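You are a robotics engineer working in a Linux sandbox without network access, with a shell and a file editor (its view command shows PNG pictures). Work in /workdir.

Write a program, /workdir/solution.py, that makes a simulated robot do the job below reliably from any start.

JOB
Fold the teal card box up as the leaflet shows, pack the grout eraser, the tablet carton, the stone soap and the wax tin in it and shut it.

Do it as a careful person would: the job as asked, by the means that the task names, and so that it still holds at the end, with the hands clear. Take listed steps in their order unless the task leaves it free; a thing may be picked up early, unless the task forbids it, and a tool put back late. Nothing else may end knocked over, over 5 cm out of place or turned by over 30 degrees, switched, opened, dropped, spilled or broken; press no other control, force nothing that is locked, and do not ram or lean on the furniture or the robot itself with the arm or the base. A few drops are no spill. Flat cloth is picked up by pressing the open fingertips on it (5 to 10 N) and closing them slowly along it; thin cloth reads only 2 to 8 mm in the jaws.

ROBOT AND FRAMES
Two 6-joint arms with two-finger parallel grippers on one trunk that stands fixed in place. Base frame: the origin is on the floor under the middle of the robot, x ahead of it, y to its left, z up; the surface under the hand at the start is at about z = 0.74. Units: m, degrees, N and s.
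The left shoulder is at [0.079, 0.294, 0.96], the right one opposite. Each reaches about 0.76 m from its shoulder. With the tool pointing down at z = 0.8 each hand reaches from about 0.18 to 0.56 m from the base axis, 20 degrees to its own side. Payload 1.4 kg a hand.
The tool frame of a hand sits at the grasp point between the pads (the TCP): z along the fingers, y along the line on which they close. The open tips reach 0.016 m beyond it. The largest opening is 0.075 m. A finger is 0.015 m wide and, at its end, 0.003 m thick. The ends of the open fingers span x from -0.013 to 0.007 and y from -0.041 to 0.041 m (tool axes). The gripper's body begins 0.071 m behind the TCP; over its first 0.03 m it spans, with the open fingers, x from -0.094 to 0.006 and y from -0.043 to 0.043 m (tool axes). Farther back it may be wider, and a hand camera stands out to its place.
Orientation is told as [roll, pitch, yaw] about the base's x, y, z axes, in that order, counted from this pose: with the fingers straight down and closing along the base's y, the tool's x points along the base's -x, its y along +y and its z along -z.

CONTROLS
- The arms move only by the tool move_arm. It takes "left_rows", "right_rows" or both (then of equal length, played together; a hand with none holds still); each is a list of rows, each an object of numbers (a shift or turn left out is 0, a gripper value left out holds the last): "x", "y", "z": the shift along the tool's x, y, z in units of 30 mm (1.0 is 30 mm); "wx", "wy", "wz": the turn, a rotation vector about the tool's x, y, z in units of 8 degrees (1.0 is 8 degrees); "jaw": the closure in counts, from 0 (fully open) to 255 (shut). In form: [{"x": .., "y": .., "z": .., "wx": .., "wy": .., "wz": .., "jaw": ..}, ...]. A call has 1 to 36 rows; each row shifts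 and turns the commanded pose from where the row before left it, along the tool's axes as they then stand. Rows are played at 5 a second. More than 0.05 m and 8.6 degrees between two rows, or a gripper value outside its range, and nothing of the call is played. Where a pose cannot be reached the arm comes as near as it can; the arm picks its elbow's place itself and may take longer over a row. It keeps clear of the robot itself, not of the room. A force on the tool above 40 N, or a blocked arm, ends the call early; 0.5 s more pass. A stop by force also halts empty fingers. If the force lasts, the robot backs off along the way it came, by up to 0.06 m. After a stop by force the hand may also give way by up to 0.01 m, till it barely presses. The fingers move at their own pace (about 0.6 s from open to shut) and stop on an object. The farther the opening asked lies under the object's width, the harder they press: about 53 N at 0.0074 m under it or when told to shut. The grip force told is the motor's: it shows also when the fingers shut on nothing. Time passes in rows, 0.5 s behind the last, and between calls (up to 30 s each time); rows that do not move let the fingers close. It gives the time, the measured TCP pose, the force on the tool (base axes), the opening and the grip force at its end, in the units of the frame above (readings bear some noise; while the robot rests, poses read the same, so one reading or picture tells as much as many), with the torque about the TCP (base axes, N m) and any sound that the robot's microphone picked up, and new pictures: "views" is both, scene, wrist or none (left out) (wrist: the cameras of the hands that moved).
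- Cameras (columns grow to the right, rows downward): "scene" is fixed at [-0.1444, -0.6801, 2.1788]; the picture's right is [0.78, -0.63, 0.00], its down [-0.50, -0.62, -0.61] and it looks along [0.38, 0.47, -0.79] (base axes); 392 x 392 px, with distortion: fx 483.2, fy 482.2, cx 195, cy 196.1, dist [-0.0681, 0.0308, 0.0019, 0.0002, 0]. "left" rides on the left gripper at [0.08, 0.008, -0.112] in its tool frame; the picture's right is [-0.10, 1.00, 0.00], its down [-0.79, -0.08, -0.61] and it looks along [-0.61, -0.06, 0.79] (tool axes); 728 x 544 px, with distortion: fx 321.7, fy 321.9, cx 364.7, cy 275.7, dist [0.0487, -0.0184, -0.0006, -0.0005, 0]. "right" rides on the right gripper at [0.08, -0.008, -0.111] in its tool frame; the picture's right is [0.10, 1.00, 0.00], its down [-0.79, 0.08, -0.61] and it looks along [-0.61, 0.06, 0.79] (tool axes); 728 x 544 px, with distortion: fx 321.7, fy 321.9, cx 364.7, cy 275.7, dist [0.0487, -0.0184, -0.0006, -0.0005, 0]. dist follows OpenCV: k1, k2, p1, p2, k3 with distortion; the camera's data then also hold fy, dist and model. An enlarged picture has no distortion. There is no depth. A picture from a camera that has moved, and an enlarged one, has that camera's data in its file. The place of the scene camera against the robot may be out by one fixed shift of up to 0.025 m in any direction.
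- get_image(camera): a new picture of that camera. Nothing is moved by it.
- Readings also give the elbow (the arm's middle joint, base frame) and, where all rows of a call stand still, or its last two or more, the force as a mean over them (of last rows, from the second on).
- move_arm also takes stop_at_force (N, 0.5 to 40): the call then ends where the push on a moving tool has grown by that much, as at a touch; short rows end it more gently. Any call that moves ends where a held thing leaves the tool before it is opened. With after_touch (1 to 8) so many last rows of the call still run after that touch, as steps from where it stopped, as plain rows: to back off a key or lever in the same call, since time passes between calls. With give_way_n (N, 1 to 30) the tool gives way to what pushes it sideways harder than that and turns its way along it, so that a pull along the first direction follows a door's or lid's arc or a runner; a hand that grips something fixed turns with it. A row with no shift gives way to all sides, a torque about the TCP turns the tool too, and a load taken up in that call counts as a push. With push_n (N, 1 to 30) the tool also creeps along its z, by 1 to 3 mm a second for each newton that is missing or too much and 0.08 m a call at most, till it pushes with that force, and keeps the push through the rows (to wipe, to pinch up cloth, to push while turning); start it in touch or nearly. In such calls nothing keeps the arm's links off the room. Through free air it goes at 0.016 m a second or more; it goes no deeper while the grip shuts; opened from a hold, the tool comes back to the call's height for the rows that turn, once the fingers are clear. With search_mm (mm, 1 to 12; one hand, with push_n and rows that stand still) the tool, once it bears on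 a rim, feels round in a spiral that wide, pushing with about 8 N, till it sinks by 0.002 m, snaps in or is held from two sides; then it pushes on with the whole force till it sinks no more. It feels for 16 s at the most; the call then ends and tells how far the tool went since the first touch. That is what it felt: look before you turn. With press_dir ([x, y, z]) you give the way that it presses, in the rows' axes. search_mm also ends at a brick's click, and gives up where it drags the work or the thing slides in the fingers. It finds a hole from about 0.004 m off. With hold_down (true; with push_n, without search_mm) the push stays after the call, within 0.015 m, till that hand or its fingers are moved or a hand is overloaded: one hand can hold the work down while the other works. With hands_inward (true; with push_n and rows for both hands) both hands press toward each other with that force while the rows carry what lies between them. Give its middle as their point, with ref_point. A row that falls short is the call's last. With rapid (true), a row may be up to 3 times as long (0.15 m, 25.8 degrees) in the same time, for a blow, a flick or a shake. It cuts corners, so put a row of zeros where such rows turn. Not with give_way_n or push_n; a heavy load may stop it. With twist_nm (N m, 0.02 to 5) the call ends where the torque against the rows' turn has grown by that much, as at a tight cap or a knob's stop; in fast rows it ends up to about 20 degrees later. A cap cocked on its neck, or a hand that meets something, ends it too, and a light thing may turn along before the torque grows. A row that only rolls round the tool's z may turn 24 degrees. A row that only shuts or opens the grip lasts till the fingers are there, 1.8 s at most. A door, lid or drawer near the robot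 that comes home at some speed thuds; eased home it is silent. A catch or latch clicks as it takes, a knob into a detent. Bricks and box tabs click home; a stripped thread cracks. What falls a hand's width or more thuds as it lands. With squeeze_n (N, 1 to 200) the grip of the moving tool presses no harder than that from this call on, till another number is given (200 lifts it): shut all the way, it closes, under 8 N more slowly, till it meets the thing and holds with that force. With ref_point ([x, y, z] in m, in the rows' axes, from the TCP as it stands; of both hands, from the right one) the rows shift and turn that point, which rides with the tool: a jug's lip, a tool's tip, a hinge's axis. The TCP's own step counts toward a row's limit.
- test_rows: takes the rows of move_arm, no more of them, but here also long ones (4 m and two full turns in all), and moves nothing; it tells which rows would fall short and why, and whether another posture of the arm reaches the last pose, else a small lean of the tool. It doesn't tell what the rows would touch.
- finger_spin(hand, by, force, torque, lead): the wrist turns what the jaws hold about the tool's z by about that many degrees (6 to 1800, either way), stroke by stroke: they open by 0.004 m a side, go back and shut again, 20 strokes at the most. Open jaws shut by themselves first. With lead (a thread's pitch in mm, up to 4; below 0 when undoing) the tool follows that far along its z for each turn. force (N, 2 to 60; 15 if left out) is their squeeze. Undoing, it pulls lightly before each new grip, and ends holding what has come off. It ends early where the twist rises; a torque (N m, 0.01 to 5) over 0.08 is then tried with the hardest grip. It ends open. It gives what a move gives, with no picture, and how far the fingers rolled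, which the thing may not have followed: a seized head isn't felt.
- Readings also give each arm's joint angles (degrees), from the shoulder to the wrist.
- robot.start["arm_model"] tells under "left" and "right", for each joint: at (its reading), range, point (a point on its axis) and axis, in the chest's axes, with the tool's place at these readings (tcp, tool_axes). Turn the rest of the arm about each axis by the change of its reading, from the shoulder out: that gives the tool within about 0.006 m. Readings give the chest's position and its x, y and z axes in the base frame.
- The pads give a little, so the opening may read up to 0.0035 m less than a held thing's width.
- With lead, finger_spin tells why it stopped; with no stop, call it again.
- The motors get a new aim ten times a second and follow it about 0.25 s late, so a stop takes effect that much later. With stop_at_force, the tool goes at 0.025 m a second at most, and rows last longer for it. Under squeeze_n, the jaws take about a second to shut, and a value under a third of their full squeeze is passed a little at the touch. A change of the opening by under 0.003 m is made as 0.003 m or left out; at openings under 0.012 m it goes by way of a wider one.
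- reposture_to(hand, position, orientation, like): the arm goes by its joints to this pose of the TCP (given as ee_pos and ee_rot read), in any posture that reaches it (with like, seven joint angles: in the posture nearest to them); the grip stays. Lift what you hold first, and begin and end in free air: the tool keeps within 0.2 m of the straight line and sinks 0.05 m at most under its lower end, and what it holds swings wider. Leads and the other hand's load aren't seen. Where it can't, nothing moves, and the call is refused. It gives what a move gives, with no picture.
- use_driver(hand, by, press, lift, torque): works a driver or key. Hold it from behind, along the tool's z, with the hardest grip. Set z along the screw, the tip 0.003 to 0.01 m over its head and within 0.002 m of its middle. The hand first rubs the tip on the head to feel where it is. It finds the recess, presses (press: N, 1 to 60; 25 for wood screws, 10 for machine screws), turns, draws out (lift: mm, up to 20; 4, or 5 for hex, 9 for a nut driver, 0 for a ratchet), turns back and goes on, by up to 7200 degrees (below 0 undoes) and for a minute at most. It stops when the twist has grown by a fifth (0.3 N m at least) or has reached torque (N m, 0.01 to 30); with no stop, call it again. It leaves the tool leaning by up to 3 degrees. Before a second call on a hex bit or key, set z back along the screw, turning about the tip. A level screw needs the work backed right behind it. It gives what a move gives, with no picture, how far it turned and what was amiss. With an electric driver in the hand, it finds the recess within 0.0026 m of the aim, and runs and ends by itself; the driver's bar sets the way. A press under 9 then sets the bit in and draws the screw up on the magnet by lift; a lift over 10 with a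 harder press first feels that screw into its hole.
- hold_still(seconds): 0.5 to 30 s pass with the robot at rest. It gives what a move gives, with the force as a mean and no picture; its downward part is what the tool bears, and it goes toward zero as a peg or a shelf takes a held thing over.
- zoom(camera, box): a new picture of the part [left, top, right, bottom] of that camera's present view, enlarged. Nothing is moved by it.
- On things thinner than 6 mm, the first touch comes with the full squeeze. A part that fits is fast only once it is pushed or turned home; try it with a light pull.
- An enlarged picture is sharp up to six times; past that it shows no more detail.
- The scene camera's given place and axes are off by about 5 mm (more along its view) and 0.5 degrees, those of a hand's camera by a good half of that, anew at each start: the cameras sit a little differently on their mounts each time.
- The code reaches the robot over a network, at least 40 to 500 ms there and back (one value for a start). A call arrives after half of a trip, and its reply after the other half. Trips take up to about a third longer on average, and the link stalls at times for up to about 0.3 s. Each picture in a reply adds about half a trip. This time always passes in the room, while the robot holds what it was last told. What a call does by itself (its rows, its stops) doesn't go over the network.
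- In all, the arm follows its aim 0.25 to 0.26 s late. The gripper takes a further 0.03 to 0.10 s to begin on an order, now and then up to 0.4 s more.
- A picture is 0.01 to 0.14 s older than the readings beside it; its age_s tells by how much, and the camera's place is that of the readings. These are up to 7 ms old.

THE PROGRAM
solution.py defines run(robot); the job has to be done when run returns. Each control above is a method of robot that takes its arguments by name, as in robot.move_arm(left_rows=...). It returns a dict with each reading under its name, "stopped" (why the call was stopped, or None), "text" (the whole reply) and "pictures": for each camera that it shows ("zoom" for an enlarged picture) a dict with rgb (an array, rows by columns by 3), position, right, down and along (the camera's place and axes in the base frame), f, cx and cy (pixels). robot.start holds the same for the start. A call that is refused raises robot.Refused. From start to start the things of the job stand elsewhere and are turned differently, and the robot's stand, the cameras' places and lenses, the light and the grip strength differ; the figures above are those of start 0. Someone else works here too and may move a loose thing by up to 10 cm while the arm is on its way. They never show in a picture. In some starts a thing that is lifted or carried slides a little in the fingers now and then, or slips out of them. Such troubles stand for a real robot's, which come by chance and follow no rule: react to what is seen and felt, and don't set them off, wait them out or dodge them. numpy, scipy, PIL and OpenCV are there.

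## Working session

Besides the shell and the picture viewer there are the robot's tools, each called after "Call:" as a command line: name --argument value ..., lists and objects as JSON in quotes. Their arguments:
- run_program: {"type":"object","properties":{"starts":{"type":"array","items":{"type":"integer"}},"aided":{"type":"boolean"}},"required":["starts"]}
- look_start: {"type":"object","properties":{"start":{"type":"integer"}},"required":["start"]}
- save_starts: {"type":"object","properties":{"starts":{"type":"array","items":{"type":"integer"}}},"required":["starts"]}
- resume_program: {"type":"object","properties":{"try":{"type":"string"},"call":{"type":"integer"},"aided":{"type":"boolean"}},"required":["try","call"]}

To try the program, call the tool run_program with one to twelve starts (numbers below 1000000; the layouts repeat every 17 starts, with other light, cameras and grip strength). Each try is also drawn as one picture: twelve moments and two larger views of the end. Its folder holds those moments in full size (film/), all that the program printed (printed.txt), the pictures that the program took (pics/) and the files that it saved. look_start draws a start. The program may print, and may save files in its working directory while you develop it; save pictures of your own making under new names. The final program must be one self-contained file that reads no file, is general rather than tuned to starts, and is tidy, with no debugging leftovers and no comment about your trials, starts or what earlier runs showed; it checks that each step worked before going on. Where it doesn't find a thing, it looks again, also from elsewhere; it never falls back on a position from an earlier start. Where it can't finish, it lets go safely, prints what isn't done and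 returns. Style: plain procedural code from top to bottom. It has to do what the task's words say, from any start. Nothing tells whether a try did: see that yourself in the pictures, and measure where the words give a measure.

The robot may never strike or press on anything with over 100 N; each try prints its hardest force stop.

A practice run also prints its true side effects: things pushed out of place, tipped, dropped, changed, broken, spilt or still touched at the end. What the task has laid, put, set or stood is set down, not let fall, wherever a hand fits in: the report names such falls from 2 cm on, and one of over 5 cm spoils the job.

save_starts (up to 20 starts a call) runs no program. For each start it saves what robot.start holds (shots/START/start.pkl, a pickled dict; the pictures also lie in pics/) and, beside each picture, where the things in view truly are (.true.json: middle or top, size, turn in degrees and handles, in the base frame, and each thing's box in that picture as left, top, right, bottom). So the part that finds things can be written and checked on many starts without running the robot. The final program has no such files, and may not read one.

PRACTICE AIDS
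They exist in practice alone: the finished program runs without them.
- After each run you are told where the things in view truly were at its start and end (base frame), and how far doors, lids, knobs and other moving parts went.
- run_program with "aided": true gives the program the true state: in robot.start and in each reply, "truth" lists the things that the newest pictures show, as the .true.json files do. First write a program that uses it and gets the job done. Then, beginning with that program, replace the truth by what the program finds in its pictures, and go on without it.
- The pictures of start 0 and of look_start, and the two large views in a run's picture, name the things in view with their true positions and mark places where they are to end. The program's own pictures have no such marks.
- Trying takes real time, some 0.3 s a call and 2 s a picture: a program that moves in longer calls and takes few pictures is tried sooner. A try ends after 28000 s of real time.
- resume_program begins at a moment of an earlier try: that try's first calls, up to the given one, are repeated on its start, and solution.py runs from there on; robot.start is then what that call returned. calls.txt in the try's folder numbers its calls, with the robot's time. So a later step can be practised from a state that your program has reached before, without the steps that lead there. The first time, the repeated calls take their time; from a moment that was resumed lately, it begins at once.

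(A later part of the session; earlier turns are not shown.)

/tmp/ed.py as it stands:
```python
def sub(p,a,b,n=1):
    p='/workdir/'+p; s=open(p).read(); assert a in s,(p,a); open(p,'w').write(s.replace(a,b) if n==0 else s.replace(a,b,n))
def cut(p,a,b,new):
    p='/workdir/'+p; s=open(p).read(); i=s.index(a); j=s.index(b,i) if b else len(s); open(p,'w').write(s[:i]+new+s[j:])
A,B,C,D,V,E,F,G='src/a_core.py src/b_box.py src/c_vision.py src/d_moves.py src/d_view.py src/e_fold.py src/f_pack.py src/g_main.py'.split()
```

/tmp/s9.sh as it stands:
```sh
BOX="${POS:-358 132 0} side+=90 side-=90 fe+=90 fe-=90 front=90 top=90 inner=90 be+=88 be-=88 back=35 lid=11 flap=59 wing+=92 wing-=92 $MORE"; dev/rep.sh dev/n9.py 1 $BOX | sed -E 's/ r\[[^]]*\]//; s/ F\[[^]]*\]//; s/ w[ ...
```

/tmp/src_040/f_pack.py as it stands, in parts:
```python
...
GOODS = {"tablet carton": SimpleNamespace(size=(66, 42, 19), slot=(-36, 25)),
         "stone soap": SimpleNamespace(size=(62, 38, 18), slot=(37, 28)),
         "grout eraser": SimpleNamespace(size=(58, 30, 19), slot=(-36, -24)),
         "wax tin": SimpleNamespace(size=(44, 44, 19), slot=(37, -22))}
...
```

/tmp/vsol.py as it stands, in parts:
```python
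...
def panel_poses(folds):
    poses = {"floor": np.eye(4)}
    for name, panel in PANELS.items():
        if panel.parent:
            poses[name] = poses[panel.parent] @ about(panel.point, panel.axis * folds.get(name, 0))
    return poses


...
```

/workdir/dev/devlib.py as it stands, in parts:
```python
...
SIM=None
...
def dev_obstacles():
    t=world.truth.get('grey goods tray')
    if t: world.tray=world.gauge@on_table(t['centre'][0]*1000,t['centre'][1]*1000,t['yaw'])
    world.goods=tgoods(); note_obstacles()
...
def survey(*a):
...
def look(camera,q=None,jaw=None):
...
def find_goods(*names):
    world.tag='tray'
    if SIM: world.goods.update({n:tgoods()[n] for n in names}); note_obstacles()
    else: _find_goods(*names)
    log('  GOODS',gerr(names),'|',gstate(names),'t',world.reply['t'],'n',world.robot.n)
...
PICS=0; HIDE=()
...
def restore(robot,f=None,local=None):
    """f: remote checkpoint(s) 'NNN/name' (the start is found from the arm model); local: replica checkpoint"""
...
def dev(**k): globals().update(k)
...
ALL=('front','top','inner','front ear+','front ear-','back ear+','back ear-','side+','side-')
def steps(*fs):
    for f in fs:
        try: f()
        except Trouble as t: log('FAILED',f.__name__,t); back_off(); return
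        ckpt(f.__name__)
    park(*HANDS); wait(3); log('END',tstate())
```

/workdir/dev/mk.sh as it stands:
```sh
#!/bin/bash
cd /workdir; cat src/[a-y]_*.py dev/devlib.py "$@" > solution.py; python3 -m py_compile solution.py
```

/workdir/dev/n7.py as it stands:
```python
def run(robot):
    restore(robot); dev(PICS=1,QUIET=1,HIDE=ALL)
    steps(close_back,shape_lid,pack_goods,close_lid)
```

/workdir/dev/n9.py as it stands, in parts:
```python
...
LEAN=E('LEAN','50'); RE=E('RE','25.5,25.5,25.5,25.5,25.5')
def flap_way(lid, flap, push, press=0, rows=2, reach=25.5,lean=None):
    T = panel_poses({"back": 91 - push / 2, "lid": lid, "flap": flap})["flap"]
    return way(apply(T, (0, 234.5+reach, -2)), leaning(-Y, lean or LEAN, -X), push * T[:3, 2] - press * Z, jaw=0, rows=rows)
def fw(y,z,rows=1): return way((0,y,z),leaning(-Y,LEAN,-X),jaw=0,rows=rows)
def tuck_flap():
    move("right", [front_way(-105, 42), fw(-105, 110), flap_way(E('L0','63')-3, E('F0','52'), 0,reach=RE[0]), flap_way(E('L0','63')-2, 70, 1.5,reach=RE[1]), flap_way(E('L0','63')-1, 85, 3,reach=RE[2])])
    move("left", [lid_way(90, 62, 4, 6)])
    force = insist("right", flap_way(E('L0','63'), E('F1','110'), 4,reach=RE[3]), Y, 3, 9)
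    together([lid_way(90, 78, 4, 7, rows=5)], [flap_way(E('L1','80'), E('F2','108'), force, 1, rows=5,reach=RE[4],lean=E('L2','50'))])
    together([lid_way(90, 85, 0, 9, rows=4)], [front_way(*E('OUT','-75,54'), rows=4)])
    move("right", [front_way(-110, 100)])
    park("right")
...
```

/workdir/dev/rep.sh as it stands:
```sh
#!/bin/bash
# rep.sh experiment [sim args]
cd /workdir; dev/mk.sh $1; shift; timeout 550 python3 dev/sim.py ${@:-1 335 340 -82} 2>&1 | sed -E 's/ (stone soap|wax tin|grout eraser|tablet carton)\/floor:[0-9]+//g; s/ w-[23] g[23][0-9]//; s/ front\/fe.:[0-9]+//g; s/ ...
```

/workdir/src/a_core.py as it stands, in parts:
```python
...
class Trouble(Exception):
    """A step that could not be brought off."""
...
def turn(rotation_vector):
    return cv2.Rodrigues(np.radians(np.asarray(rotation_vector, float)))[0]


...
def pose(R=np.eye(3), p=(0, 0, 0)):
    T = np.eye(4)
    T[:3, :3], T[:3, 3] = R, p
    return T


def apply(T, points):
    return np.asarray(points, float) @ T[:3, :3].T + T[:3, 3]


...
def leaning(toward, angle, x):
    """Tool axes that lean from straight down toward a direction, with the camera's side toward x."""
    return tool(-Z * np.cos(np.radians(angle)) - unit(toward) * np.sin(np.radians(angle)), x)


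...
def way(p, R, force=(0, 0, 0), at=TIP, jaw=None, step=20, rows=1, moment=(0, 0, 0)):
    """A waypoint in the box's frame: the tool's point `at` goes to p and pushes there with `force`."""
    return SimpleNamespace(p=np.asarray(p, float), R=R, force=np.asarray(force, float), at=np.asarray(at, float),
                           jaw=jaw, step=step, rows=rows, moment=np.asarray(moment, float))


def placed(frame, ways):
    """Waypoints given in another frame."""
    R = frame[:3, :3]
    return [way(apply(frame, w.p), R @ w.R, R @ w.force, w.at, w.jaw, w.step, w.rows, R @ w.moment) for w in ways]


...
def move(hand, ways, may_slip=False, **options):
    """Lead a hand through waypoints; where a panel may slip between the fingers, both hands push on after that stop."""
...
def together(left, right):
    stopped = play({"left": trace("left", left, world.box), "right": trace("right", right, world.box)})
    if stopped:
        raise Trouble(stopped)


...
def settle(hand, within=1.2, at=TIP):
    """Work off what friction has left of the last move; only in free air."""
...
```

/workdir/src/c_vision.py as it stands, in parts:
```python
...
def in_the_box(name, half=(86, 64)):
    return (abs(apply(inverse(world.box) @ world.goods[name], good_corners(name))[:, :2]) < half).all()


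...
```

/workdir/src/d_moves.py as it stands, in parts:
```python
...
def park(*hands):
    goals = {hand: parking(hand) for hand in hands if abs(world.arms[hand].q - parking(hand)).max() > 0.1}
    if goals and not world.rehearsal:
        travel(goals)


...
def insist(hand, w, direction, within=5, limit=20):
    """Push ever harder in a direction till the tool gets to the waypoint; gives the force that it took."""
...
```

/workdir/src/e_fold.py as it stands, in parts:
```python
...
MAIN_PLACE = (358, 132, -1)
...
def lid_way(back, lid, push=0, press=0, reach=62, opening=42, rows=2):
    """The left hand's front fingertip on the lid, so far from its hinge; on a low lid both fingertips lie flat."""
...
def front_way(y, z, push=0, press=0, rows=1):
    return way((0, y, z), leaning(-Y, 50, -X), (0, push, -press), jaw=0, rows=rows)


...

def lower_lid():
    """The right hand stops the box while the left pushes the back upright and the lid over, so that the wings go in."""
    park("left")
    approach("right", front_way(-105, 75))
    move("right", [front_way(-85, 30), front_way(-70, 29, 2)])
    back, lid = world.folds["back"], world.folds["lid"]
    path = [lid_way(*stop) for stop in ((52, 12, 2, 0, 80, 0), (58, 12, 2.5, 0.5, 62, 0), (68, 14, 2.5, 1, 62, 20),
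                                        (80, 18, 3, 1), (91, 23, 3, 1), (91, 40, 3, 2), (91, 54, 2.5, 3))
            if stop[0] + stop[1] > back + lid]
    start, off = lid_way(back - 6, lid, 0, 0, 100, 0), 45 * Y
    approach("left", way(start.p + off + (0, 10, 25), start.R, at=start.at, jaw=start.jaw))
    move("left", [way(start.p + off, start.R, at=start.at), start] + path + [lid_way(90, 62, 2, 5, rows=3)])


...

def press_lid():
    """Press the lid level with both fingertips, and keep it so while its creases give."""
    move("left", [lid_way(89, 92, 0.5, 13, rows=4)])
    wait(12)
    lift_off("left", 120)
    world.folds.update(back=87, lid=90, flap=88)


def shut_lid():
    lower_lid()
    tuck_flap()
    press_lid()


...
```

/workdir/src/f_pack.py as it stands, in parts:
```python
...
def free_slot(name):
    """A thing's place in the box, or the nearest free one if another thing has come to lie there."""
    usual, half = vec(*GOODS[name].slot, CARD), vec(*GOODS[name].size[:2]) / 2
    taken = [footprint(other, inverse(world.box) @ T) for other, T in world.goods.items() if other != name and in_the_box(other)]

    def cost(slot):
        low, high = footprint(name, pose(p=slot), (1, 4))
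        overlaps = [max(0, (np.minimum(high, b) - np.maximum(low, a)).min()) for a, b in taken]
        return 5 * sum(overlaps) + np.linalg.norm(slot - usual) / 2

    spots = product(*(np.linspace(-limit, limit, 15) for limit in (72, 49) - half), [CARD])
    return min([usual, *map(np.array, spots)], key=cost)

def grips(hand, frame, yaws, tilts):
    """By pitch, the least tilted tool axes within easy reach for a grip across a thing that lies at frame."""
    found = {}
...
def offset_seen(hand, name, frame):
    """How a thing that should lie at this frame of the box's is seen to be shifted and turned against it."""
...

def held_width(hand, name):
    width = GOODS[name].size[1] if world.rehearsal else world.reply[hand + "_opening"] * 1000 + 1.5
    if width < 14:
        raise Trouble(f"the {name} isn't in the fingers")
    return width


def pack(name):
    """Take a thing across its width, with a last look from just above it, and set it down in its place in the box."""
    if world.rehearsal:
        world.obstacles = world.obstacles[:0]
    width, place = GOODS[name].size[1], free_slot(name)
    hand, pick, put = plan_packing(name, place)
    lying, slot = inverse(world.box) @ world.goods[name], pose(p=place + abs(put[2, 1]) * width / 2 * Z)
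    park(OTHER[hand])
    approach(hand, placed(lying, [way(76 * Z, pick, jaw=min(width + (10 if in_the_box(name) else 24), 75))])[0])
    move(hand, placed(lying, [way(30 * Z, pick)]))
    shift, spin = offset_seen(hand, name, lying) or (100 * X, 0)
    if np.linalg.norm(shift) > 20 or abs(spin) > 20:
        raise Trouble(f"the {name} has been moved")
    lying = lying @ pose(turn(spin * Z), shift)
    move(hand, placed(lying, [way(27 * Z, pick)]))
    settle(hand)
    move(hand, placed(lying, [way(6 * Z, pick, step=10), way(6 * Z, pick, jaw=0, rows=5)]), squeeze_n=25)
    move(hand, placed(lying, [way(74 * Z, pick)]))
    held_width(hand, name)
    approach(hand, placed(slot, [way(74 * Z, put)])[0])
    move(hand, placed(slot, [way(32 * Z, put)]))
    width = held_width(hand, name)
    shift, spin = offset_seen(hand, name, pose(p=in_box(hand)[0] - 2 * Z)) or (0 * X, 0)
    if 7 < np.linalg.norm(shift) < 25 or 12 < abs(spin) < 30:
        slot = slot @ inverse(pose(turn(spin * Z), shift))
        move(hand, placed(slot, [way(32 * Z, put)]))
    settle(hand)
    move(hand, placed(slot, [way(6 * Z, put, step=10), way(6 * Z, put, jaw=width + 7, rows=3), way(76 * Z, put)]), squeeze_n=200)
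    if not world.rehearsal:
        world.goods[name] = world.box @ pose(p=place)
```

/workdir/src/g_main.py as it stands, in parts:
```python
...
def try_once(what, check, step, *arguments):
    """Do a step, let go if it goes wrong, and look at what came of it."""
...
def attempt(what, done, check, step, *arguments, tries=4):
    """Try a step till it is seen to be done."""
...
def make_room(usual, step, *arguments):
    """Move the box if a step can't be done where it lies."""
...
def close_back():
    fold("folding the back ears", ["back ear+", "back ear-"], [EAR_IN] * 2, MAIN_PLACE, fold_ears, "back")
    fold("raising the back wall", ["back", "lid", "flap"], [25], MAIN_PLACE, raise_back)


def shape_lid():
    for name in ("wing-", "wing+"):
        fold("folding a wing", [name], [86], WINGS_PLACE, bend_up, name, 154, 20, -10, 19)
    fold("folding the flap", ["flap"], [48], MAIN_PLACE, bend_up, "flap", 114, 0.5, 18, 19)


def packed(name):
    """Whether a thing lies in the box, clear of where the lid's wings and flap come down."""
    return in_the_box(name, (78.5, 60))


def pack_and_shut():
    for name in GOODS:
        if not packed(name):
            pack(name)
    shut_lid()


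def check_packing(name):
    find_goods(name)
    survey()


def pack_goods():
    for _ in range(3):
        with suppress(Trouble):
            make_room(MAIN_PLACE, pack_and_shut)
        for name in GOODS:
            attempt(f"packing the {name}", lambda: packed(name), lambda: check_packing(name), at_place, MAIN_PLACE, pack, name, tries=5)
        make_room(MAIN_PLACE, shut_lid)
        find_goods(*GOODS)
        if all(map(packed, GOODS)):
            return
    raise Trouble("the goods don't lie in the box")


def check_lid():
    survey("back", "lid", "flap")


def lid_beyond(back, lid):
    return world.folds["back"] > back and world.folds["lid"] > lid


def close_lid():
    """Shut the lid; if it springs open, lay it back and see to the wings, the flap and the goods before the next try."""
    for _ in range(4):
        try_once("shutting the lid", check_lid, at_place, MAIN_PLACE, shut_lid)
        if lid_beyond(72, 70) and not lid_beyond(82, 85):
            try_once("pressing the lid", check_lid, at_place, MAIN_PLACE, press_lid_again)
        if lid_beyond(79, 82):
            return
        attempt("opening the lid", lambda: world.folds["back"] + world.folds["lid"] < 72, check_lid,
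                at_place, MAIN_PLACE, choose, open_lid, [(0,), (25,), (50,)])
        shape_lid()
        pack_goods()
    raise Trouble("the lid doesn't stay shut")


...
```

```bash
cd /workdir && cat > /tmp/e2.py <<'EOF'
exec(open('/tmp/ed.py').read())
cut(E,'def flap_way(','def lower_lid(','''def flap_way(lid, flap, push, lean=36, rows=2):
    """The right hand's shut fingertips on the flap, pushing against its spring."""
    T = panel_poses({"back": 91 - push / 2, "lid": lid, "flap": flap})["flap"]
    return way(apply(T, (0, 257, -2)), leaning(-Y, lean, -X), push * T[:3, 2], jaw=0, rows=rows)


''')
cut(E,'def tuck_flap(','def press_lid(','''def tuck_flap(lid):
    """The left holds the lid half shut, the right bends the flap in, and both bring it down behind the front wall."""
    move("right", [front_way(-105, 42), front_way(-105, 110), flap_way(lid - 3, 52, 0), flap_way(lid - 2, 70, 1.5),
                   flap_way(lid - 1, 85, 3)])
    move("left", [lid_way(90, 62, 4, 6)])
    force = insist("right", flap_way(lid, 130, 4), Y, 4, 8)
    together([lid_way(90, 78, 4, 7, rows=5)], [flap_way(lid + 16, 120, force, 48, 5)])
    together([lid_way(90, 85, 0, 9, rows=4)], [front_way(-75, 54, rows=4)])
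    move("right", [front_way(-110, 100)])
    park("right")


''')
sub(E,'''def shut_lid():
    lower_lid()
    tuck_flap()''','''def shut_lid(lid=63):
    lower_lid()
    tuck_flap(lid)''')
sub(G,'''    for _ in range(4):
        try_once("shutting the lid", check_lid, at_place, MAIN_PLACE, shut_lid)''','''    for lid in (63, 61, 65, 63):
        try_once("shutting the lid", check_lid, at_place, MAIN_PLACE, shut_lid, lid)''')
EOF
python3 /tmp/e2.py; python3 - <<'EOF'
s=open('/workdir/dev/n9.py').read()
open('/workdir/dev/n9b.py','w').write(s)
i=s.index('LEAN=E'); j=s.index('def run')
open('/workdir/dev/n9.py','w').write(s[:i]+s[j:])
EOF
env CW=400 W=400 R=1 timeout 150 sh /tmp/s9.sh | grep -vE "CKPT|NEAR"; sed -n '/^GOODS/,$p' src/c_vision.py
```

```text
[True, True, True]
(0,0)(0,0):ok (0,0)(0,-9):ok (0,0)(0,8):ok (0,0)(-7,0):ok (0,0)(7,0):BAD50/46/59 (4,4)(-5,-7):ok (-4,-4)(5,6):BAD51/53/7 (6,0)(0,-6):ok (-6,0)(-5,5):ok (0,5)(0,-12):ok (-3,-3)(-6,9):ok (5,-3)(8,-6):ok
 sim 46 s real 55 s
GOODS = {"tablet carton": SimpleNamespace(size=(66, 42, 19), hue=132, slot=(-36, 25)),
         "stone soap": SimpleNamespace(size=(62, 38, 18), hue=272, slot=(37, 28)),
         "grout eraser": SimpleNamespace(size=(58, 30, 19), hue=219, slot=(-36, -24)),
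         "wax tin": SimpleNamespace(size=(44, 44, 19), hue=19, slot=(37, -22))}
TRAY_FLOOR = 4.0
TRAY_TOP = np.array(list(product(np.linspace(-85, 85, 9), np.linspace(-110, 110, 11), [12])))


def good_corners(name):
    length, width, height = GOODS[name].size
    if name == "wax tin":
        return np.array([heading(a) * width / 2 + z * Z for a in range(0, 360, 20) for z in (0, height)])
    return np.array(list(product((-length / 2, length / 2), (-width / 2, width / 2), (0, height))))


def in_the_box(name, half=(86, 64)):
    return (abs(apply(inverse(world.box) @ world.goods[name], good_corners(name))[:, :2]) < half).all()


def hull_score(shot, evidence, corners):
    """The evidence that a convex thing with these corners covers, and its area in the picture."""
    hull = cv2.convexHull((project(shot.picture, apply(shot.view, corners))[0] * 16).astype(np.int32))
    mask = cv2.fillConvexPoly(np.zeros(evidence.shape, np.uint8), hull, 1, shift=4)
    return covered(evidence, mask), cv2.contourArea(hull) / 256


def good_evidence(shot, name):
    """Per pixel: 1 for the thing's colour, -1 against it, and little where print, glare or the gripper may cover it."""
    hue, saturation, _ = np.moveaxis(shot.hsv, -1, 0)
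    near = np.clip((24 - abs((hue - GOODS[name].hue + 180) % 360 - 180)) / 6, -1, 1)
    evidence = np.minimum(near, np.clip((saturation - (0.42 if name == "wax tin" else 0.29)) / 0.06, -1, 1))
    bright = shot.light > 0.85 * np.percentile(shot.light, 85)
    return (np.where(bright, np.maximum(evidence, -0.15), evidence) * (1 - shot.dark)).astype(np.float32)


def on_plane(shot, pixel, z):
    camera = inverse(shot.view)
    ray = camera[:3, :3] @ vec(*(pixel - (shot.picture["cx"], shot.picture["cy"])) / shot.picture["f"], 1)
    return camera[:3, 3] + ray * (z - camera[2, 3]) / min(ray[2], -0.01)


def fit_good(shots, name, floor=TRAY_FLOOR):
    """Where a thing lies, by the patch of its colour that has its shape and size; None if there is none."""
    maps, corners, best = [good_evidence(shot, name) for shot in shots], good_corners(name) + floor * Z, (0.3, None)

    def scores(state):
        return np.array([hull_score(shot, evidence, apply(place_of(state), corners)) for shot, evidence in zip(shots, maps)])

    def score(state):
        return scores(state)[:, 0].sum()

    for i, (shot, evidence) in enumerate(zip(shots, maps)):
        patches = cv2.morphologyEx(cv2.morphologyEx((evidence > 0).astype(np.uint8), cv2.MORPH_OPEN, np.ones((3, 3))),
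                                   cv2.MORPH_CLOSE, np.ones((11, 11)))
        _, _, stats, centres = cv2.connectedComponentsWithStats(patches)
        for area, centre in sorted(zip(stats[1:, 4], centres[1:]), key=lambda patch: -patch[0])[:5]:
            x, y, _ = on_plane(shot, centre, TABLE + floor + 14)
            seeds = [{"x": x, "y": y, "yaw": yaw} for yaw in range(0, 1 if name == "wax tin" else 180, 30)]
            if 170 < x < 720 and abs(y) < 560 and 0.25 < area / scores(seeds[0])[i, 1] < 1.6:
                moves = SLIDES[:2] + [{"yaw": 2}] * (name != "wax tin")
                state = climb(score, max((climb(score, seed, moves, (5, 2.5)) for seed in seeds), key=score), moves, (1.2, 0.6, 0.6))
                filled = np.divide(*scores(state)[i])
                if filled > best[0]:
                    best = filled, place_of(state) @ pose(p=floor * Z)
    return best[1]


def fit_tray(shots, middle):
    """The tray's place, by its colour being cooler than the table's round it."""
    maps, corners = [], np.array(list(product((-85, 85), (-110, 110), (0, 12))))
    for shot in shots:
        rgb = cv2.GaussianBlur(shot.picture["rgb"].astype(np.float32), (0, 0), 2)
        cool = (rgb[..., 2] - rgb[..., 0]) / (shot.light + 8) - 0.3 * np.log(shot.light + 8)
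        levels = []
        for radius, share in ((165, 30), (80, 50)):
            pixels, seen = project(shot.picture, apply(shot.view, middle + [radius * heading(a) for a in range(0, 360, 4)]))
            seen &= (sample(shot.hidden, pixels, 0) == 0) & (sample(shot.hsv[..., 1], pixels) < 0.35)
            levels.append(np.percentile(np.r_[sample(cool, pixels)[seen], cool.mean()], share))
        evidence = np.clip((cool - np.mean(levels)) / 0.05, -1, 1) * (1 - shot.dark) * (shot.hsv[..., 1] < 0.35)
        maps.append(evidence.astype(np.float32))

    def score(state):
        return sum(hull_score(shot, evidence, apply(place_of(state), corners))[0] for shot, evidence in zip(shots, maps))

    seeds = [{"x": middle[0], "y": middle[1], "yaw": yaw} for yaw in range(0, 180, 20)]
    return place_of(max((climb(score, seed, SLIDES[:2] + [{"yaw": 0.8}], (8, 4, 2)) for seed in seeds), key=score))
```

```bash
cd /workdir && grep -hE "GOODS|OFFSET|Trouble with pack" runs/047_start{41,47}/log.txt | cut -c1-260
```

```text
  GOODS carton[-2. -3.]-0 soap[-2. -3.]-1 eraser[-3. -2.]-0 tin[ 2. -5.]0 | eraser[  54. -270.    4.]47t0 carton[ 175. -247.    4.]47t0 soap[ 123. -197.    4.]47t0 tin[ 106. -320.    4.]-43t0 t 46.3 n 33
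  OFFSET tablet carton (array([ 5. , -0.1]), -1) true [ 3.6  1.  -0.5] 0 tilt 0
PRINT Trouble with packing the tablet carton: out of reach.
  GOODS carton[-0.  1.]-0 | carton[-19. -18.   2.]5t0 t 969.0 n 414
  OFFSET stone soap None true [2.9 1.1 0. ] 1 tilt 0
PRINT Trouble with packing the stone soap: the stone soap has been moved.
  GOODS soap[-0.  0.]-1 | soap[ 115. -155.    4.]36t0 t 990.5 n 429
  OFFSET stone soap (array([-3.2, -0.2]), 5) true [ 0.2 -0.6  0. ] 1 tilt 0
  OFFSET stone soap None true [ 4.5 -0.1 -3. ] -4 tilt 7
  GOODS soap[ 2. -0.]1 | soap[40. 32.  3.]-4t0 t 1026.2 n 454
  OFFSET grout eraser (array([ 13.3, -25.4]), -1) true [ 20.  -25.3  -0.5] 0 tilt 0
PRINT Trouble with packing the grout eraser: the grout eraser has been moved.
  GOODS eraser[-3. -2.]1 | eraser[  62. -224.    4.]36t0 t 1047.0 n 469
  OFFSET grout eraser (array([-4.8,  2. ]), 1) true [ 3.4  0.3 -0.5] -1 tilt 0
  OFFSET grout eraser None true [  0.6   0.  -13.2] -1 tilt 3
  GOODS eraser[19. -1.]-0 | eraser[-43.  19.   2.]0t0 t 1080.9 n 493
  OFFSET wax tin (array([7. , 9.8]), 0) true [ 7.3 18.2 -0.5] 0 tilt 0
  OFFSET wax tin (array([2.1, 1.6]), 0) true [-9.1  0.3  0.2] 0 tilt 1
  GOODS tin[-4. -9.]0 | tin[ 36. -22.   2.]53t0 t 1121.0 n 520
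  GOODS carton[-3. -1.]7 soap[-2. -4.]-6 eraser[-1.  1.]-0 tin[-3. -4.]0 | eraser[-43.  18.   2.]0t0 carton[-20. -25.   2.]3t0 soap[41. 31.  3.]-4t0 tin[ 36. -22.   2.]53t0 t 1128.6 n 526
  GOODS carton[-3. -3.]6 soap[-3. -7.]-12 eraser[-2. -0.]-0 tin[-5. -7.]0 | eraser[-43.  20.   2.]-1t0 carton[-21. -24.   2.]3t0 soap[40. 32.  3.]-3t0 tin[ 35. -21.   2.]52t0 t 1258.0 n 584
  OFFSET stone soap (array([ 5.9, -2.8]), 13) true [ 4.8 -2.9 -1. ] 13 tilt 0
  OFFSET stone soap None true [ 1.7 -1.8 -3.5] 0 tilt 9
  GOODS soap[2. 0.]1 | soap[38. 22.  3.]2t0 t 1398.3 n 653
  GOODS carton[-2. -2.]2 soap[-2. -1.]1 eraser[-0. -0.]-1 tin[-3. -5.]0 | eraser[-44.  20.   2.]-1t0 carton[-23. -26.   2.]1t0 soap[38. 22.  3.]2t0 tin[ 35. -32.   2.]47t0 t 1409.1 n 660
  GOODS carton[-4. -2.]1 soap[-3. -2.]2 eraser[-2.  0.]0 tin[-4. -7.]0 | eraser[-43.  19.   2.]0t0 carton[-22. -27.   2.]2t0 soap[38. 22.  3.]3t0 tin[ 36. -32.   2.]48t0 t 1541.2 n 719
  OFFSET wax tin (array([13. ,  8.9]), 0) true [ 3.9  7.2 -1.5] 0 tilt 0
PRINT Trouble with packing the wax tin: the wax tin isn't in the fingers.
  GOODS carton[-4.  1.]-0 soap[-3.  2.]-3 eraser[-1. -2.]-0 tin[-3.  0.]0 | eraser[-284. -277.    4.]88t0 carton[-209. -179.    4.]88t0 soap[-281. -177.    4.]88t0 tin[-212. -279.    4.]-2t0 t 61.6 n 35
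  OFFSET tablet carton (array([-0.6, -0.9]), 1) true [-4.1 -1.8 -0.5] 0 tilt 0
  OFFSET tablet carton (array([ 4.1, -1.3]), -2) true [-1.9 -5.6 -6.2] 1 tilt 1
  GOODS carton[ 1. -3.]-1 | carton[-34.  22.   2.]180t0 t 1007.7 n 346
  OFFSET stone soap (array([1.2, 0.6]), 3) true [-3.8 -0.5  0. ] 3 tilt 0
  OFFSET stone soap None true [ 2.9 -1.5 -5.8] 1 tilt 8
  GOODS soap[6. 1.]-2 | soap[39. 27.  3.]-179t0 t 1052.1 n 371
  OFFSET grout eraser (array([-3.4,  2. ]), 1) true [ 0.4  2.  -0.5] 0 tilt 0
  OFFSET grout eraser (array([0.1, 0.3]), 0) true [ 0.2 -1.8 -3.4] 0 tilt 0
  GOODS eraser[1. 1.]0 | eraser[-34. -26.   2.]178t0 t 1092.2 n 393
  OFFSET wax tin (array([-1.9,  2.1]), 0) true [ 3.3 -1.  -0.5] 0 tilt 0
  OFFSET wax tin (array([14.2,  0.6]), 0) true [ 0.8 -0.7 -1.5] 0 tilt 1
  GOODS tin[-2. -8.]0 | tin[ 23. -22.   2.]99t0 t 1144.5 n 422
  GOODS carton[1. 2.]-1 soap[ 1. -2.]-1 eraser[ 1. -1.]-2 tin[-0. -6.]0 | eraser[-35. -25.   2.]179t0 carton[-34.  23.   2.]180t0 soap[41. 31.  3.]175t0 tin[ 23. -22.   2.]99t0 t 1156.8 n 430
```

```bash
cd /workdir && cat > /tmp/e3.py <<'EOF'
exec(open('/tmp/ed.py').read())
sub(F,'''def held_width(''','''def aim_at(hand, name, lying, pick):
    """Where a thing is seen to lie from just above it; a large correction is checked by another look."""
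    height = 30
    for enough in (7, 12, 20):
        move(hand, placed(lying, [way(height * Z, pick)]))
        offset = offset_seen(hand, name, lying)
        if offset is None:
            height += 20
            continue
        shift, spin = offset
        if np.linalg.norm(shift) > 35 or abs(spin) > 25:
            break
        lying = lying @ pose(turn(spin * Z), shift)
        if np.linalg.norm(shift) < enough:
            return lying
    raise Trouble(f"the {name} has been moved")


def held_width(''')
cut(F,'''    move(hand, placed(lying, [way(30 * Z, pick)]))
    shift, spin = offset_seen''','''    move(hand, placed(lying, [way(27 * Z, pick)]))''','''    lying = aim_at(hand, name, lying, pick)
''')
cut(F,'''    shift, spin = offset_seen(hand, name, pose(p=in_box''','''    settle(hand)
    move(hand, placed(slot''','')
sub(F,'''key=cost)

def grips''','''key=cost)


def grips''')
cut(G,'def packed(','def check_lid(','''def pack_and_shut():
    for name in GOODS:
        if not in_the_box(name):
            pack(name)
    shut_lid()


def check_packing(name):
    find_goods(name)
    survey()


def pack_goods():
    for _ in range(3):
        with suppress(Trouble):
            make_room(MAIN_PLACE, pack_and_shut)
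        for name in GOODS:
            attempt(f"packing the {name}", lambda: in_the_box(name), lambda: check_packing(name),
                    at_place, MAIN_PLACE, pack, name, tries=5)
        make_room(MAIN_PLACE, shut_lid)
        find_goods(*GOODS)
        if all(map(in_the_box, GOODS)):
            return
    raise Trouble("the goods don't lie in the box")


def tidy_goods():
    """Set down anew what lies where the lid's wings and flap come down."""
    find_goods(*GOODS)
    for name in GOODS:
        if not in_the_box(name, (79, 55)):
            try_once(f"tidying the {name}", lambda: check_packing(name), at_place, MAIN_PLACE, pack, name)


''')
sub(G,'''        shape_lid()
        pack_goods()
    raise Trouble("the lid''','''        shape_lid()
        tidy_goods()
        pack_goods()
    raise Trouble("the lid''')
sub(C,'half=(86, 64)','half=(91, 69)')
sub(G,'["back", "lid", "flap"], [25]','["back", "lid", "flap"], [22]')
EOF
python3 /tmp/e3.py; sed -n '/^def pack(/,$p' src/f_pack.py; cat dev/many.sh; cat > dev/m1.py <<'EOF'
def run(robot):
    restore(robot); dev(PICS=1,QUIET=bool(SIM),HIDE=ALL)
    steps(clear_the_way,raise_sides,close_front,close_back,shape_lid,pack_goods,close_lid,put_tray_back)
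EOF
(time W=200 dev/rep.sh dev/n7.py 1 358 132 0 side+=90 side-=90 fe+=90 fe-=90 front=90 top=90 inner=90 be+=88 be-=88) 2>&1 | tail -50
```

```text
def pack(name):
    """Take a thing across its width, with a last look from just above it, and set it down in its place in the box."""
    if world.rehearsal:
        world.obstacles = world.obstacles[:0]
    width, place = GOODS[name].size[1], free_slot(name)
    hand, pick, put = plan_packing(name, place)
    lying, slot = inverse(world.box) @ world.goods[name], pose(p=place + abs(put[2, 1]) * width / 2 * Z)
    park(OTHER[hand])
    approach(hand, placed(lying, [way(76 * Z, pick, jaw=min(width + (10 if in_the_box(name) else 24), 75))])[0])
    lying = aim_at(hand, name, lying, pick)
    move(hand, placed(lying, [way(27 * Z, pick)]))
    settle(hand)
    move(hand, placed(lying, [way(6 * Z, pick, step=10), way(6 * Z, pick, jaw=0, rows=5)]), squeeze_n=25)
    move(hand, placed(lying, [way(74 * Z, pick)]))
    held_width(hand, name)
    approach(hand, placed(slot, [way(74 * Z, put)])[0])
    move(hand, placed(slot, [way(32 * Z, put)]))
    width = held_width(hand, name)
    settle(hand)
    move(hand, placed(slot, [way(6 * Z, put, step=10), way(6 * Z, put, jaw=width + 7, rows=3), way(76 * Z, put)]), squeeze_n=200)
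    if not world.rehearsal:
        world.goods[name] = world.box @ pose(p=place)
#!/bin/bash
# many.sh experiment "sim args" "ENV1" "ENV2" ...
cd /workdir; cat src/[a-y]_*.py dev/devlib.py $1 > /tmp/many.py; A=$2; shift 2
printf '%s\n' "$@" | xargs -d '\n' -P2 -I{} bash -c 'o=$(mktemp -d); r=$(env {} OUT=$o SOL=/tmp/many.py timeout 300 python3 dev/sim.py '"$A"' 2>&1 | grep -v "^ sim" | tr "\n" ";" | cut -c1-'${W:-200}'); echo "{} => $r"; rm -r $o'
  SURVEY [361. 131.] 0 box 3,-1,-0 back:35 lid:10 |  t 35.6 n 17
CKPT close_back 17 t 35.6 real 5
  SURVEY [304. 301.] -90 box -1,-1,0 back:35 lid:10 |  t 50.8 n 23
  SURVEY [317. 301.] -90 box -0,13,-0 back:36 wing-:91 lid:5 |  t 91.7 n 29
  SURVEY [330. 303.] -91 box -2,13,-1 back:35 wing-:91 lid:4 wing+:91 |  t 133.2 n 35
  SURVEY [356. 134.] -1 box -2,2,-0 back:35 wing-:91 lid:4 wing+:91 |  t 147.6 n 41
  SURVEY [359. 128.] -2 box 3,-6,-1 back:35 wing-:91 lid:4 flap:55 wing+:91 |  t 164.0 n 47
CKPT shape_lid 47 t 164.0 real 21
 sim 164 s real 21 s
Traceback (most recent call last):
  File "/workdir/dev/sim.py", line 149, in <module>
    try: G['run'](r)
         ~~~~~~~~^^^
  File "/workdir/solution.py", line 1967, in run
    steps(close_back,shape_lid,pack_goods,close_lid)
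    ~~~~~^^^^^^^^^^^^^^^^^^^^^^^^^^^^^^^^^^^^^^^^^^^
  File "/workdir/solution.py", line 1961, in steps
    try: f()
         ~^^
  File "/workdir/solution.py", line 1749, in pack_goods
    make_room(MAIN_PLACE, pack_and_shut)
    ~~~~~~~~~^^^^^^^^^^^^^^^^^^^^^^^^^^^
  File "/workdir/solution.py", line 1666, in make_room
    if not world.cramped and rehearse(step, *arguments):
                             ~~~~~~~~^^^^^^^^^^^^^^^^^^
  File "/workdir/solution.py", line 819, in rehearse
    step(*arguments)
    ~~~~^^^^^^^^^^^^
  File "/workdir/solution.py", line 1736, in pack_and_shut
    if not in_the_box(name):
           ~~~~~~~~~~^^^^^^
  File "/workdir/solution.py", line 708, in in_the_box
    return (abs(apply(inverse(world.box) @ world.goods[name], good_corners(name))[:, :2]) < half).all()
                                           ~~~~~~~~~~~^^^^^^
KeyError: 'tablet carton'

real	0m21.906s
user	0m21.149s
sys	0m0.302s
```

```bash
cd /workdir && cat > dev/n7.py <<'EOF'
def run(robot):
    restore(robot); dev(PICS=1,QUIET=1,HIDE=ALL); dev_obstacles()
    steps(pack_goods,tidy_goods,close_lid)
EOF
(time W=200 dev/rep.sh dev/n7.py 1 358 132 0 side+=90 side-=90 fe+=90 fe-=90 front=90 top=90 inner=90 be+=88 be-=88 back=35 lid=5 flap=57 wing+=91 wing-=91) 2>&1 | tail -50
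```

```text
  OFFSET tablet carton None true [0. 0. 0.] 0 tilt 0
  GOODS carton[0. 0.]0 | carton[-37.  25.   3.]0t0 t 21.6 n 13
  SURVEY [358. 132.] 0 box -0,0,0 back:32 wing-:91 lid:3 flap:57 wing+:91 |  t 28.9 n 16
  OFFSET stone soap None true [ 0. -0.  0.] 0 tilt 0
  GOODS soap[0. 0.]0 | soap[38. 27.  3.]-180t0 t 49.8 n 29
  SURVEY [358. 132.] 0 box -0,0,0 back:32 wing-:91 lid:3 flap:57 wing+:91 |  t 56.9 n 32
  OFFSET grout eraser None true [-0. -0.  0.] 0 tilt 0
  GOODS eraser[0. 0.]0 | eraser[-35. -26.   3.]180t0 t 76.3 n 44
  SURVEY [358. 132.] 0 box -0,-0,0 back:32 wing-:91 lid:3 flap:57 wing+:91 |  t 83.4 n 47
  OFFSET wax tin None true [ 0. -0.  0.] 0 tilt 0
  GOODS tin[0. 0.]0 | tin[ 37. -21.   3.]90t0 t 102.6 n 59
  SURVEY [358. 130.] 0 box -0,-2,-0 back:32 wing-:91 lid:3 flap:57 wing+:91 |  t 109.5 n 62
  GOODS carton[0. 0.]0 soap[0. 0.]0 eraser[0. 0.]0 tin[0. 0.]0 | eraser[-36. -25.   3.]180t0 carton[-37.  25.   3.]-0t0 soap[39. 34.  3.]175t0 tin[ 37. -21.   3.]90t0 t 109.5 n 62
CKPT pack_goods 62 t 109.5 real 13
  GOODS carton[0. 0.]0 soap[0. 0.]0 eraser[0. 0.]0 tin[0. 0.]0 | eraser[-36. -25.   3.]180t0 carton[-37.  25.   3.]-0t0 soap[39. 34.  3.]175t0 tin[ 37. -21.   3.]90t0 t 109.5 n 62
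  OFFSET stone soap None true [ 0. -0. -0.] 0 tilt 0
  GOODS soap[0. 0.]0 | soap[36. 28.  3.]-180t0 t 130.0 n 75
  SURVEY [358. 130.] 0 box 0,-0,-0 back:32 wing-:91 lid:3 flap:57 wing+:91 |  t 137.1 n 78
CKPT tidy_goods 78 t 137.1 real 16
  SURVEY [358. 128.] 0 box -0,-3,0 back:88 wing-:91 lid:96 flap:80 wing+:91 |  t 183.0 n 96
CKPT close_lid 96 t 183.0 real 23
END box 0,-0,-0 back:88 wing-:91 lid:96 flap:81 wing+:91
 sim 188 s real 23 s

real	0m24.730s
user	0m24.035s
sys	0m0.300s
```

```bash
cd /workdir && dev/mk.sh dev/m1.py && cp -r src /workdir/src_runA && tail -4 solution.py
```

```text
    park(*HANDS); wait(3); log('END',tstate())
def run(robot):
    restore(robot); dev(PICS=1,QUIET=bool(SIM),HIDE=ALL)
    steps(clear_the_way,raise_sides,close_front,close_back,shape_lid,pack_goods,close_lid,put_tray_back)
```

Call:
run_program --starts '[51,52,54,56,57,59,60,61,63,64,66,71]' --aided true

```text
start 51: the program ran to its end; ended at 901 s after 385 calls; force stops 0; side effects: none; picture: runs/049_start51/film.png
truly, at the start (base frame, m): teal card box middle [0.411, 0.209, 0.741], turned -112.0 degrees; grout eraser middle [0.47, -0.053, 0.753], turned -101.0 degrees; teal card box inside top [0.413, 0.208, 0.743], turned -112.0 degrees; tablet carton middle [0.381, -0.138, 0.753], turned -101.0 degrees; stone soap middle [0.451, -0.152, 0.753], turned -101.0 degrees; wax tin middle [0.399, -0.04, 0.753], turned 169.0 degrees; teal card box front wall middle [0.329, 0.243, 0.741], turned to -0.0 degrees (shut 90.0, open 0.0); teal card box wall top middle [0.305, 0.252, 0.741], turned to -0.0 degrees (shut 90.0, open 0.0); teal card box right front ear middle [0.285, 0.143, 0.741], turned to -0.0 degrees (shut 90.0, open 0.0);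 teal card box inner wall middle [0.281, 0.262, 0.741], turned to -0.0 degrees (shut 90.0, open 0.0); teal card box right side middle [0.37, 0.108, 0.741], turned to 0.0 degrees (shut 90.0, open 0.0); teal card box left front ear middle [0.368, 0.344, 0.741], turned to -0.0 degrees (shut 90.0, open 0.0); teal card box back wall middle [0.494, 0.175, 0.741], turned to -0.0 degrees (shut 90.0, open 0.0); teal card box left side middle [0.453, 0.31, 0.741], turned to 0.0 degrees (shut 90.0, open 0.0); teal card box right back ear middle [0.452, 0.074, 0.741], turned to 0.0 degrees (shut 90.0, open 0.0); teal card box left back ear middle [0.535, 0.276, 0.741], turned to 0.0 degrees (shut 90.0, open 0.0)
truly, at the end (base frame, m): teal card box inside top [0.366, 0.131, 0.743], turned 0.0 degrees; teal card box back wall middle [0.367, 0.197, 0.764], turned to 87.4 degrees (shut 90.0, open 0.0); teal card box right back ear middle [0.428, 0.193, 0.764], turned to 89.4 degrees (shut 90.0, open 0.0); teal card box lid middle [0.366, 0.136, 0.783], turned to 95.4 degrees (shut 90.0, open 0.0); teal card box left lid wing middle [0.285, 0.135, 0.767], turned to 91.2 degrees (shut 90.0, open 0.0); teal card box left side middle [0.28, 0.13, 0.764], turned to 90.6 degrees (shut 90.0, open 0.0); teal card box right lid wing middle [0.448, 0.134, 0.767], turned to 92.2 degrees (shut 90.0, open 0.0); teal card box right side middle [0.453, 0.129, 0.764], turned to 89.7 degrees (shut 90.0, open 0.0); teal card box wall top middle [0.366, 0.066, 0.787], turned to 83.4 degrees (shut 90.0, open 0.0); grey goods tray middle [0.419, -0.096, 0.746], turned 168.0 degrees; teal card box inner wall middle [0.366, 0.07, 0.765], turned to 95.6 degrees (shut 90.0, open 0.0); teal card box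 front wall middle [0.366, 0.063, 0.764], turned to 89.4 degrees (shut 90.0, open 0.0)
truly, parts that move: teal card box front wall turns from 90 (shut) to 0 (open) degrees: -0 at the start, -1.4 to 90.7 on the way, 89.4 at the end; teal card box wall top turns from 90 (shut) to 0 (open) degrees: -0 at the start, -0.2 to 98.4 on the way, 83.4 at the end; teal card box right front ear turns from 90 (shut) to 0 (open) degrees: -0 at the start, -27.4 to 152 on the way, 89.6 at the end; teal card box inner wall turns from 90 (shut) to 0 (open) degrees: -0 at the start, -0 to 110.8 on the way, 95.6 at the end; teal card box right side turns from 90 (shut) to 0 (open) degrees: 0 at the start, 0 to 147.6 on the way, 89.7 at the end; teal card box left front ear turns from 90 (shut) to 0 (open) degrees: -0 at the start, -25.6 to 155.8 on the way, 89.6 at the end; teal card box back wall turns from 90 (shut) to 0 (open) degrees: -0 at the start, -0.2 to 90.6 on the way, 87.4 at the end; teal card box left side turns from 90 (shut) to 0 (open) degrees: 0 at the start, 0 to 147 on the way, 90.6 at the end

start 52: the program ran to its end; ended at 863 s after 364 calls; force stops 0; side effects: none; picture: runs/049_start52/film.png
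truly, at the start (base frame, m): teal card box middle [0.42, 0.203, 0.741], turned -64.0 degrees; grout eraser middle [0.568, -0.175, 0.753], turned 175.0 degrees; teal card box inside top [0.421, 0.204, 0.743], turned -64.0 degrees; tablet carton middle [0.475, -0.095, 0.753], turned 175.0 degrees; stone soap middle [0.469, -0.167, 0.753], turned 175.0 degrees; wax tin middle [0.574, -0.104, 0.753], turned 85.0 degrees; teal card box front wall middle [0.339, 0.165, 0.741], turned to -0.0 degrees (shut 90.0, open 0.0); teal card box wall top middle [0.316, 0.154, 0.741], turned to -0.0 degrees (shut 90.0, open 0.0); teal card box inner wall middle [0.293, 0.143, 0.741], turned to 0.0 degrees (shut 90.0, open 0.0); teal card box right front ear middle [0.384, 0.065, 0.741], turned to -0.0 degrees (shut 90.0, open 0.0); teal card box left front ear middle [0.29, 0.262, 0.741], turned to -0.0 degrees (shut 90.0, open 0.0); teal card box right side middle [0.467, 0.105, 0.741], turned to 0.0 degrees (shut 90.0, open 0.0); teal card box left side middle [0.373, 0.302, 0.741], turned to 0.0 degrees (shut 90.0, open 0.0); teal card box back wall middle [0.5, 0.242, 0.741], turned to -0.0 degrees (shut 90.0, open 0.0); teal card box right back ear middle [0.547, 0.143, 0.741], turned to 0.0 degrees (shut 90.0, open 0.0); teal card box left back ear middle [0.453, 0.34, 0.741], turned to 0.0 degrees (shut 90.0, open 0.0)
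truly, at the end (base frame, m): teal card box middle [0.353, 0.142, 0.741], turned -1.0 degrees; teal card box inside top [0.353, 0.144, 0.743], turned -1.0 degrees; teal card box left back ear middle [0.294, 0.207, 0.764], turned to 89.4 degrees (shut 90.0, open 0.0); teal card box back wall middle [0.355, 0.209, 0.764], turned to 87.3 degrees (shut 90.0, open 0.0); teal card box lid middle [0.353, 0.149, 0.784], turned to 94.9 degrees (shut 90.0, open 0.0); teal card box left lid wing middle [0.272, 0.149, 0.767], turned to 92.3 degrees (shut 90.0, open 0.0); teal card box left side middle [0.266, 0.144, 0.764], turned to 89.9 degrees (shut 90.0, open 0.0); teal card box right side middle [0.44, 0.14, 0.764], turned to 89.6 degrees (shut 90.0, open 0.0); teal card box wall top middle [0.351, 0.078, 0.787], turned to 81.9 degrees (shut 90.0, open 0.0); teal card box lid flap middle [0.352, 0.087, 0.764], turned to 84.8 degrees (shut 90.0, open 0.0); teal card box inner wall middle [0.352, 0.082, 0.765], turned to 97.1 degrees (shut 90.0, open 0.0); teal card box front wall middle [0.351, 0.075, 0.764], turned to 89.4 degrees (shut 90.0, open 0.0); grey goods tray middle [0.521, -0.14, 0.746], turned 86.0 degrees
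truly, parts that move: teal card box front wall turns from 90 (shut) to 0 (open) degrees: -0 at the start, -1.5 to 90.7 on the way, 89.4 at the end; teal card box wall top turns from 90 (shut) to 0 (open) degrees: -0 at the start, -0.1 to 98.4 on the way, 81.9 at the end; teal card box inner wall turns from 90 (shut) to 0 (open) degrees: 0 at the start, 0 to 110.2 on the way, 97.1 at the end; teal card box right front ear turns from 90 (shut) to 0 (open) degrees: -0 at the start, -26.7 to 152.8 on the way, 89.6 at the end; teal card box left front ear turns from 90 (shut) to 0 (open) degrees: -0 at the start, -25.6 to 155.1 on the way, 89.6 at the end; teal card box right side turns from 90 (shut) to 0 (open) degrees: 0 at the start, 0 to 147.4 on the way, 89.6 at the end; teal card box left side turns from 90 (shut) to 0 (open) degrees: 0 at the start, 0 to 147 on the way, 89.9 at the end; teal card box back wall turns from 90 (shut) to 0 (open) degrees: -0 at the start, -0.2 to 90.6 on the way, 87.3 at the end

start 54: the program ran to its end; ended at 721 s after 350 calls; force stops 2, the hardest at 40 N; side effects: box tray was pushed out of place; box inner is still touched; picture: runs/049_start54/film.png
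truly, at the start (base frame, m): teal card box middle [0.356, 0.309, 0.741], turned -6.0 degrees; grout eraser middle [0.328, 0.017, 0.753], turned 31.0 degrees; teal card box inside top [0.356, 0.31, 0.743], turned -6.0 degrees; tablet carton middle [0.45, 0.008, 0.753], turned 31.0 degrees; stone soap middle [0.413, 0.069, 0.753], turned 31.0 degrees; wax tin middle [0.365, -0.044, 0.753], turned -59.0 degrees; teal card box back wall middle [0.365, 0.398, 0.741], turned to -0.0 degrees (shut 90.0, open 0.0); teal card box left side middle [0.248, 0.319, 0.741], turned to 0.0 degrees (shut 90.0, open 0.0); teal card box front wall middle [0.348, 0.22, 0.741], turned to -0.0 degrees (shut 90.0, open 0.0); teal card box right side middle [0.465, 0.298, 0.741], turned to 0.0 degrees (shut 90.0, open 0.0); teal card box left back ear middle [0.256, 0.408, 0.741], turned to 0.0 degrees (shut 90.0, open 0.0); teal card box right back ear middle [0.473, 0.386, 0.741], turned to 0.0 degrees (shut 90.0, open 0.0); teal card box wall top middle [0.345, 0.194, 0.741], turned to -0.0 degrees (shut 90.0, open 0.0); teal card box lid middle [0.373, 0.481, 0.741], turned to -0.0 degrees (shut 90.0, open 0.0); teal card box left front ear middle [0.239, 0.228, 0.741], turned to -0.0 degrees (shut 90.0, open 0.0); teal card box right front ear middle [0.456, 0.207, 0.741], turned to -0.0 degrees (shut 90.0, open 0.0)
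truly, at the end (base frame, m): teal card box middle [0.321, -0.315, 0.866], turned 0.0 degrees; teal card box inside top [0.321, -0.313, 0.867], turned 0.0 degrees; tablet carton middle [0.454, -0.12, 0.753], turned 32.0 degrees; stone soap middle [0.416, -0.059, 0.753], turned 32.0 degrees; teal card box inner wall middle [0.311, -0.412, 0.956], turned to 30.1 degrees (shut 90.0, open 0.0); teal card box wall top middle [0.313, -0.408, 0.932], turned to 10.8 degrees (shut 90.0, open 0.0); teal card box front wall middle [0.315, -0.39, 0.914], turned to 15.3 degrees (shut 90.0, open 0.0); teal card box right front ear middle [0.373, -0.362, 0.924], turned to 85.8 degrees (shut 90.0, open 0.0); teal card box left front ear middle [0.257, -0.357, 0.909], turned to 95.3 degrees (shut 90.0, open 0.0); teal card box right side middle [0.405, -0.305, 0.896], turned to 88.6 degrees (shut 90.0, open 0.0); teal card box left side middle [0.232, -0.304, 0.877], turned to 88.1 degrees (shut 90.0, open 0.0); teal card box back wall middle [0.326, -0.237, 0.824], turned to 0.2 degrees (shut 90.0, open 0.0); teal card box right back ear middle [0.416, -0.228, 0.854], turned to -12.4 degrees (shut 90.0, open 0.0); teal card box left back ear middle [0.231, -0.227, 0.834], turned to -13.3 degrees (shut 90.0, open 0.0); teal card box lid middle [0.33, -0.16, 0.791], turned to 7.1 degrees (shut 90.0, open 0.0); teal card box right lid wing middle [0.428, -0.158, 0.801], turned to 0.5 degrees (shut 90.0, open 0.0)
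truly, parts that move: teal card box back wall turns from 90 (shut) to 0 (open) degrees: -0 at the start, -0.4 to 6.8 on the way, 0.2 at the end; teal card box left side turns from 90 (shut) to 0 (open) degrees: 0 at the start, 0 to 147.5 on the way, 88.1 at the end; teal card box front wall turns from 90 (shut) to 0 (open) degrees: -0 at the start, -1.4 to 90.7 on the way, 15.3 at the end; teal card box right side turns from 90 (shut) to 0 (open) degrees: 0 at the start, -0.1 to 148 on the way, 88.6 at the end; teal card box left back ear turns from 90 (shut) to 0 (open) degrees: 0 at the start, -27.5 to 0.4 on the way, -13.3 at the end; teal card box right back ear turns from 90 (shut) to 0 (open) degrees: 0 at the start, -27.8 to 0.4 on the way, -12.4 at the end; teal card box wall top turns from 90 (shut) to 0 (open) degrees: -0 at the start, -2.6 to 98.9 on the way, 10.8 at the end; teal card box lid turns from 90 (shut) to 0 (open) degrees: -0 at the start, -0.1 to 7.1 on the way, 7.1 at the end

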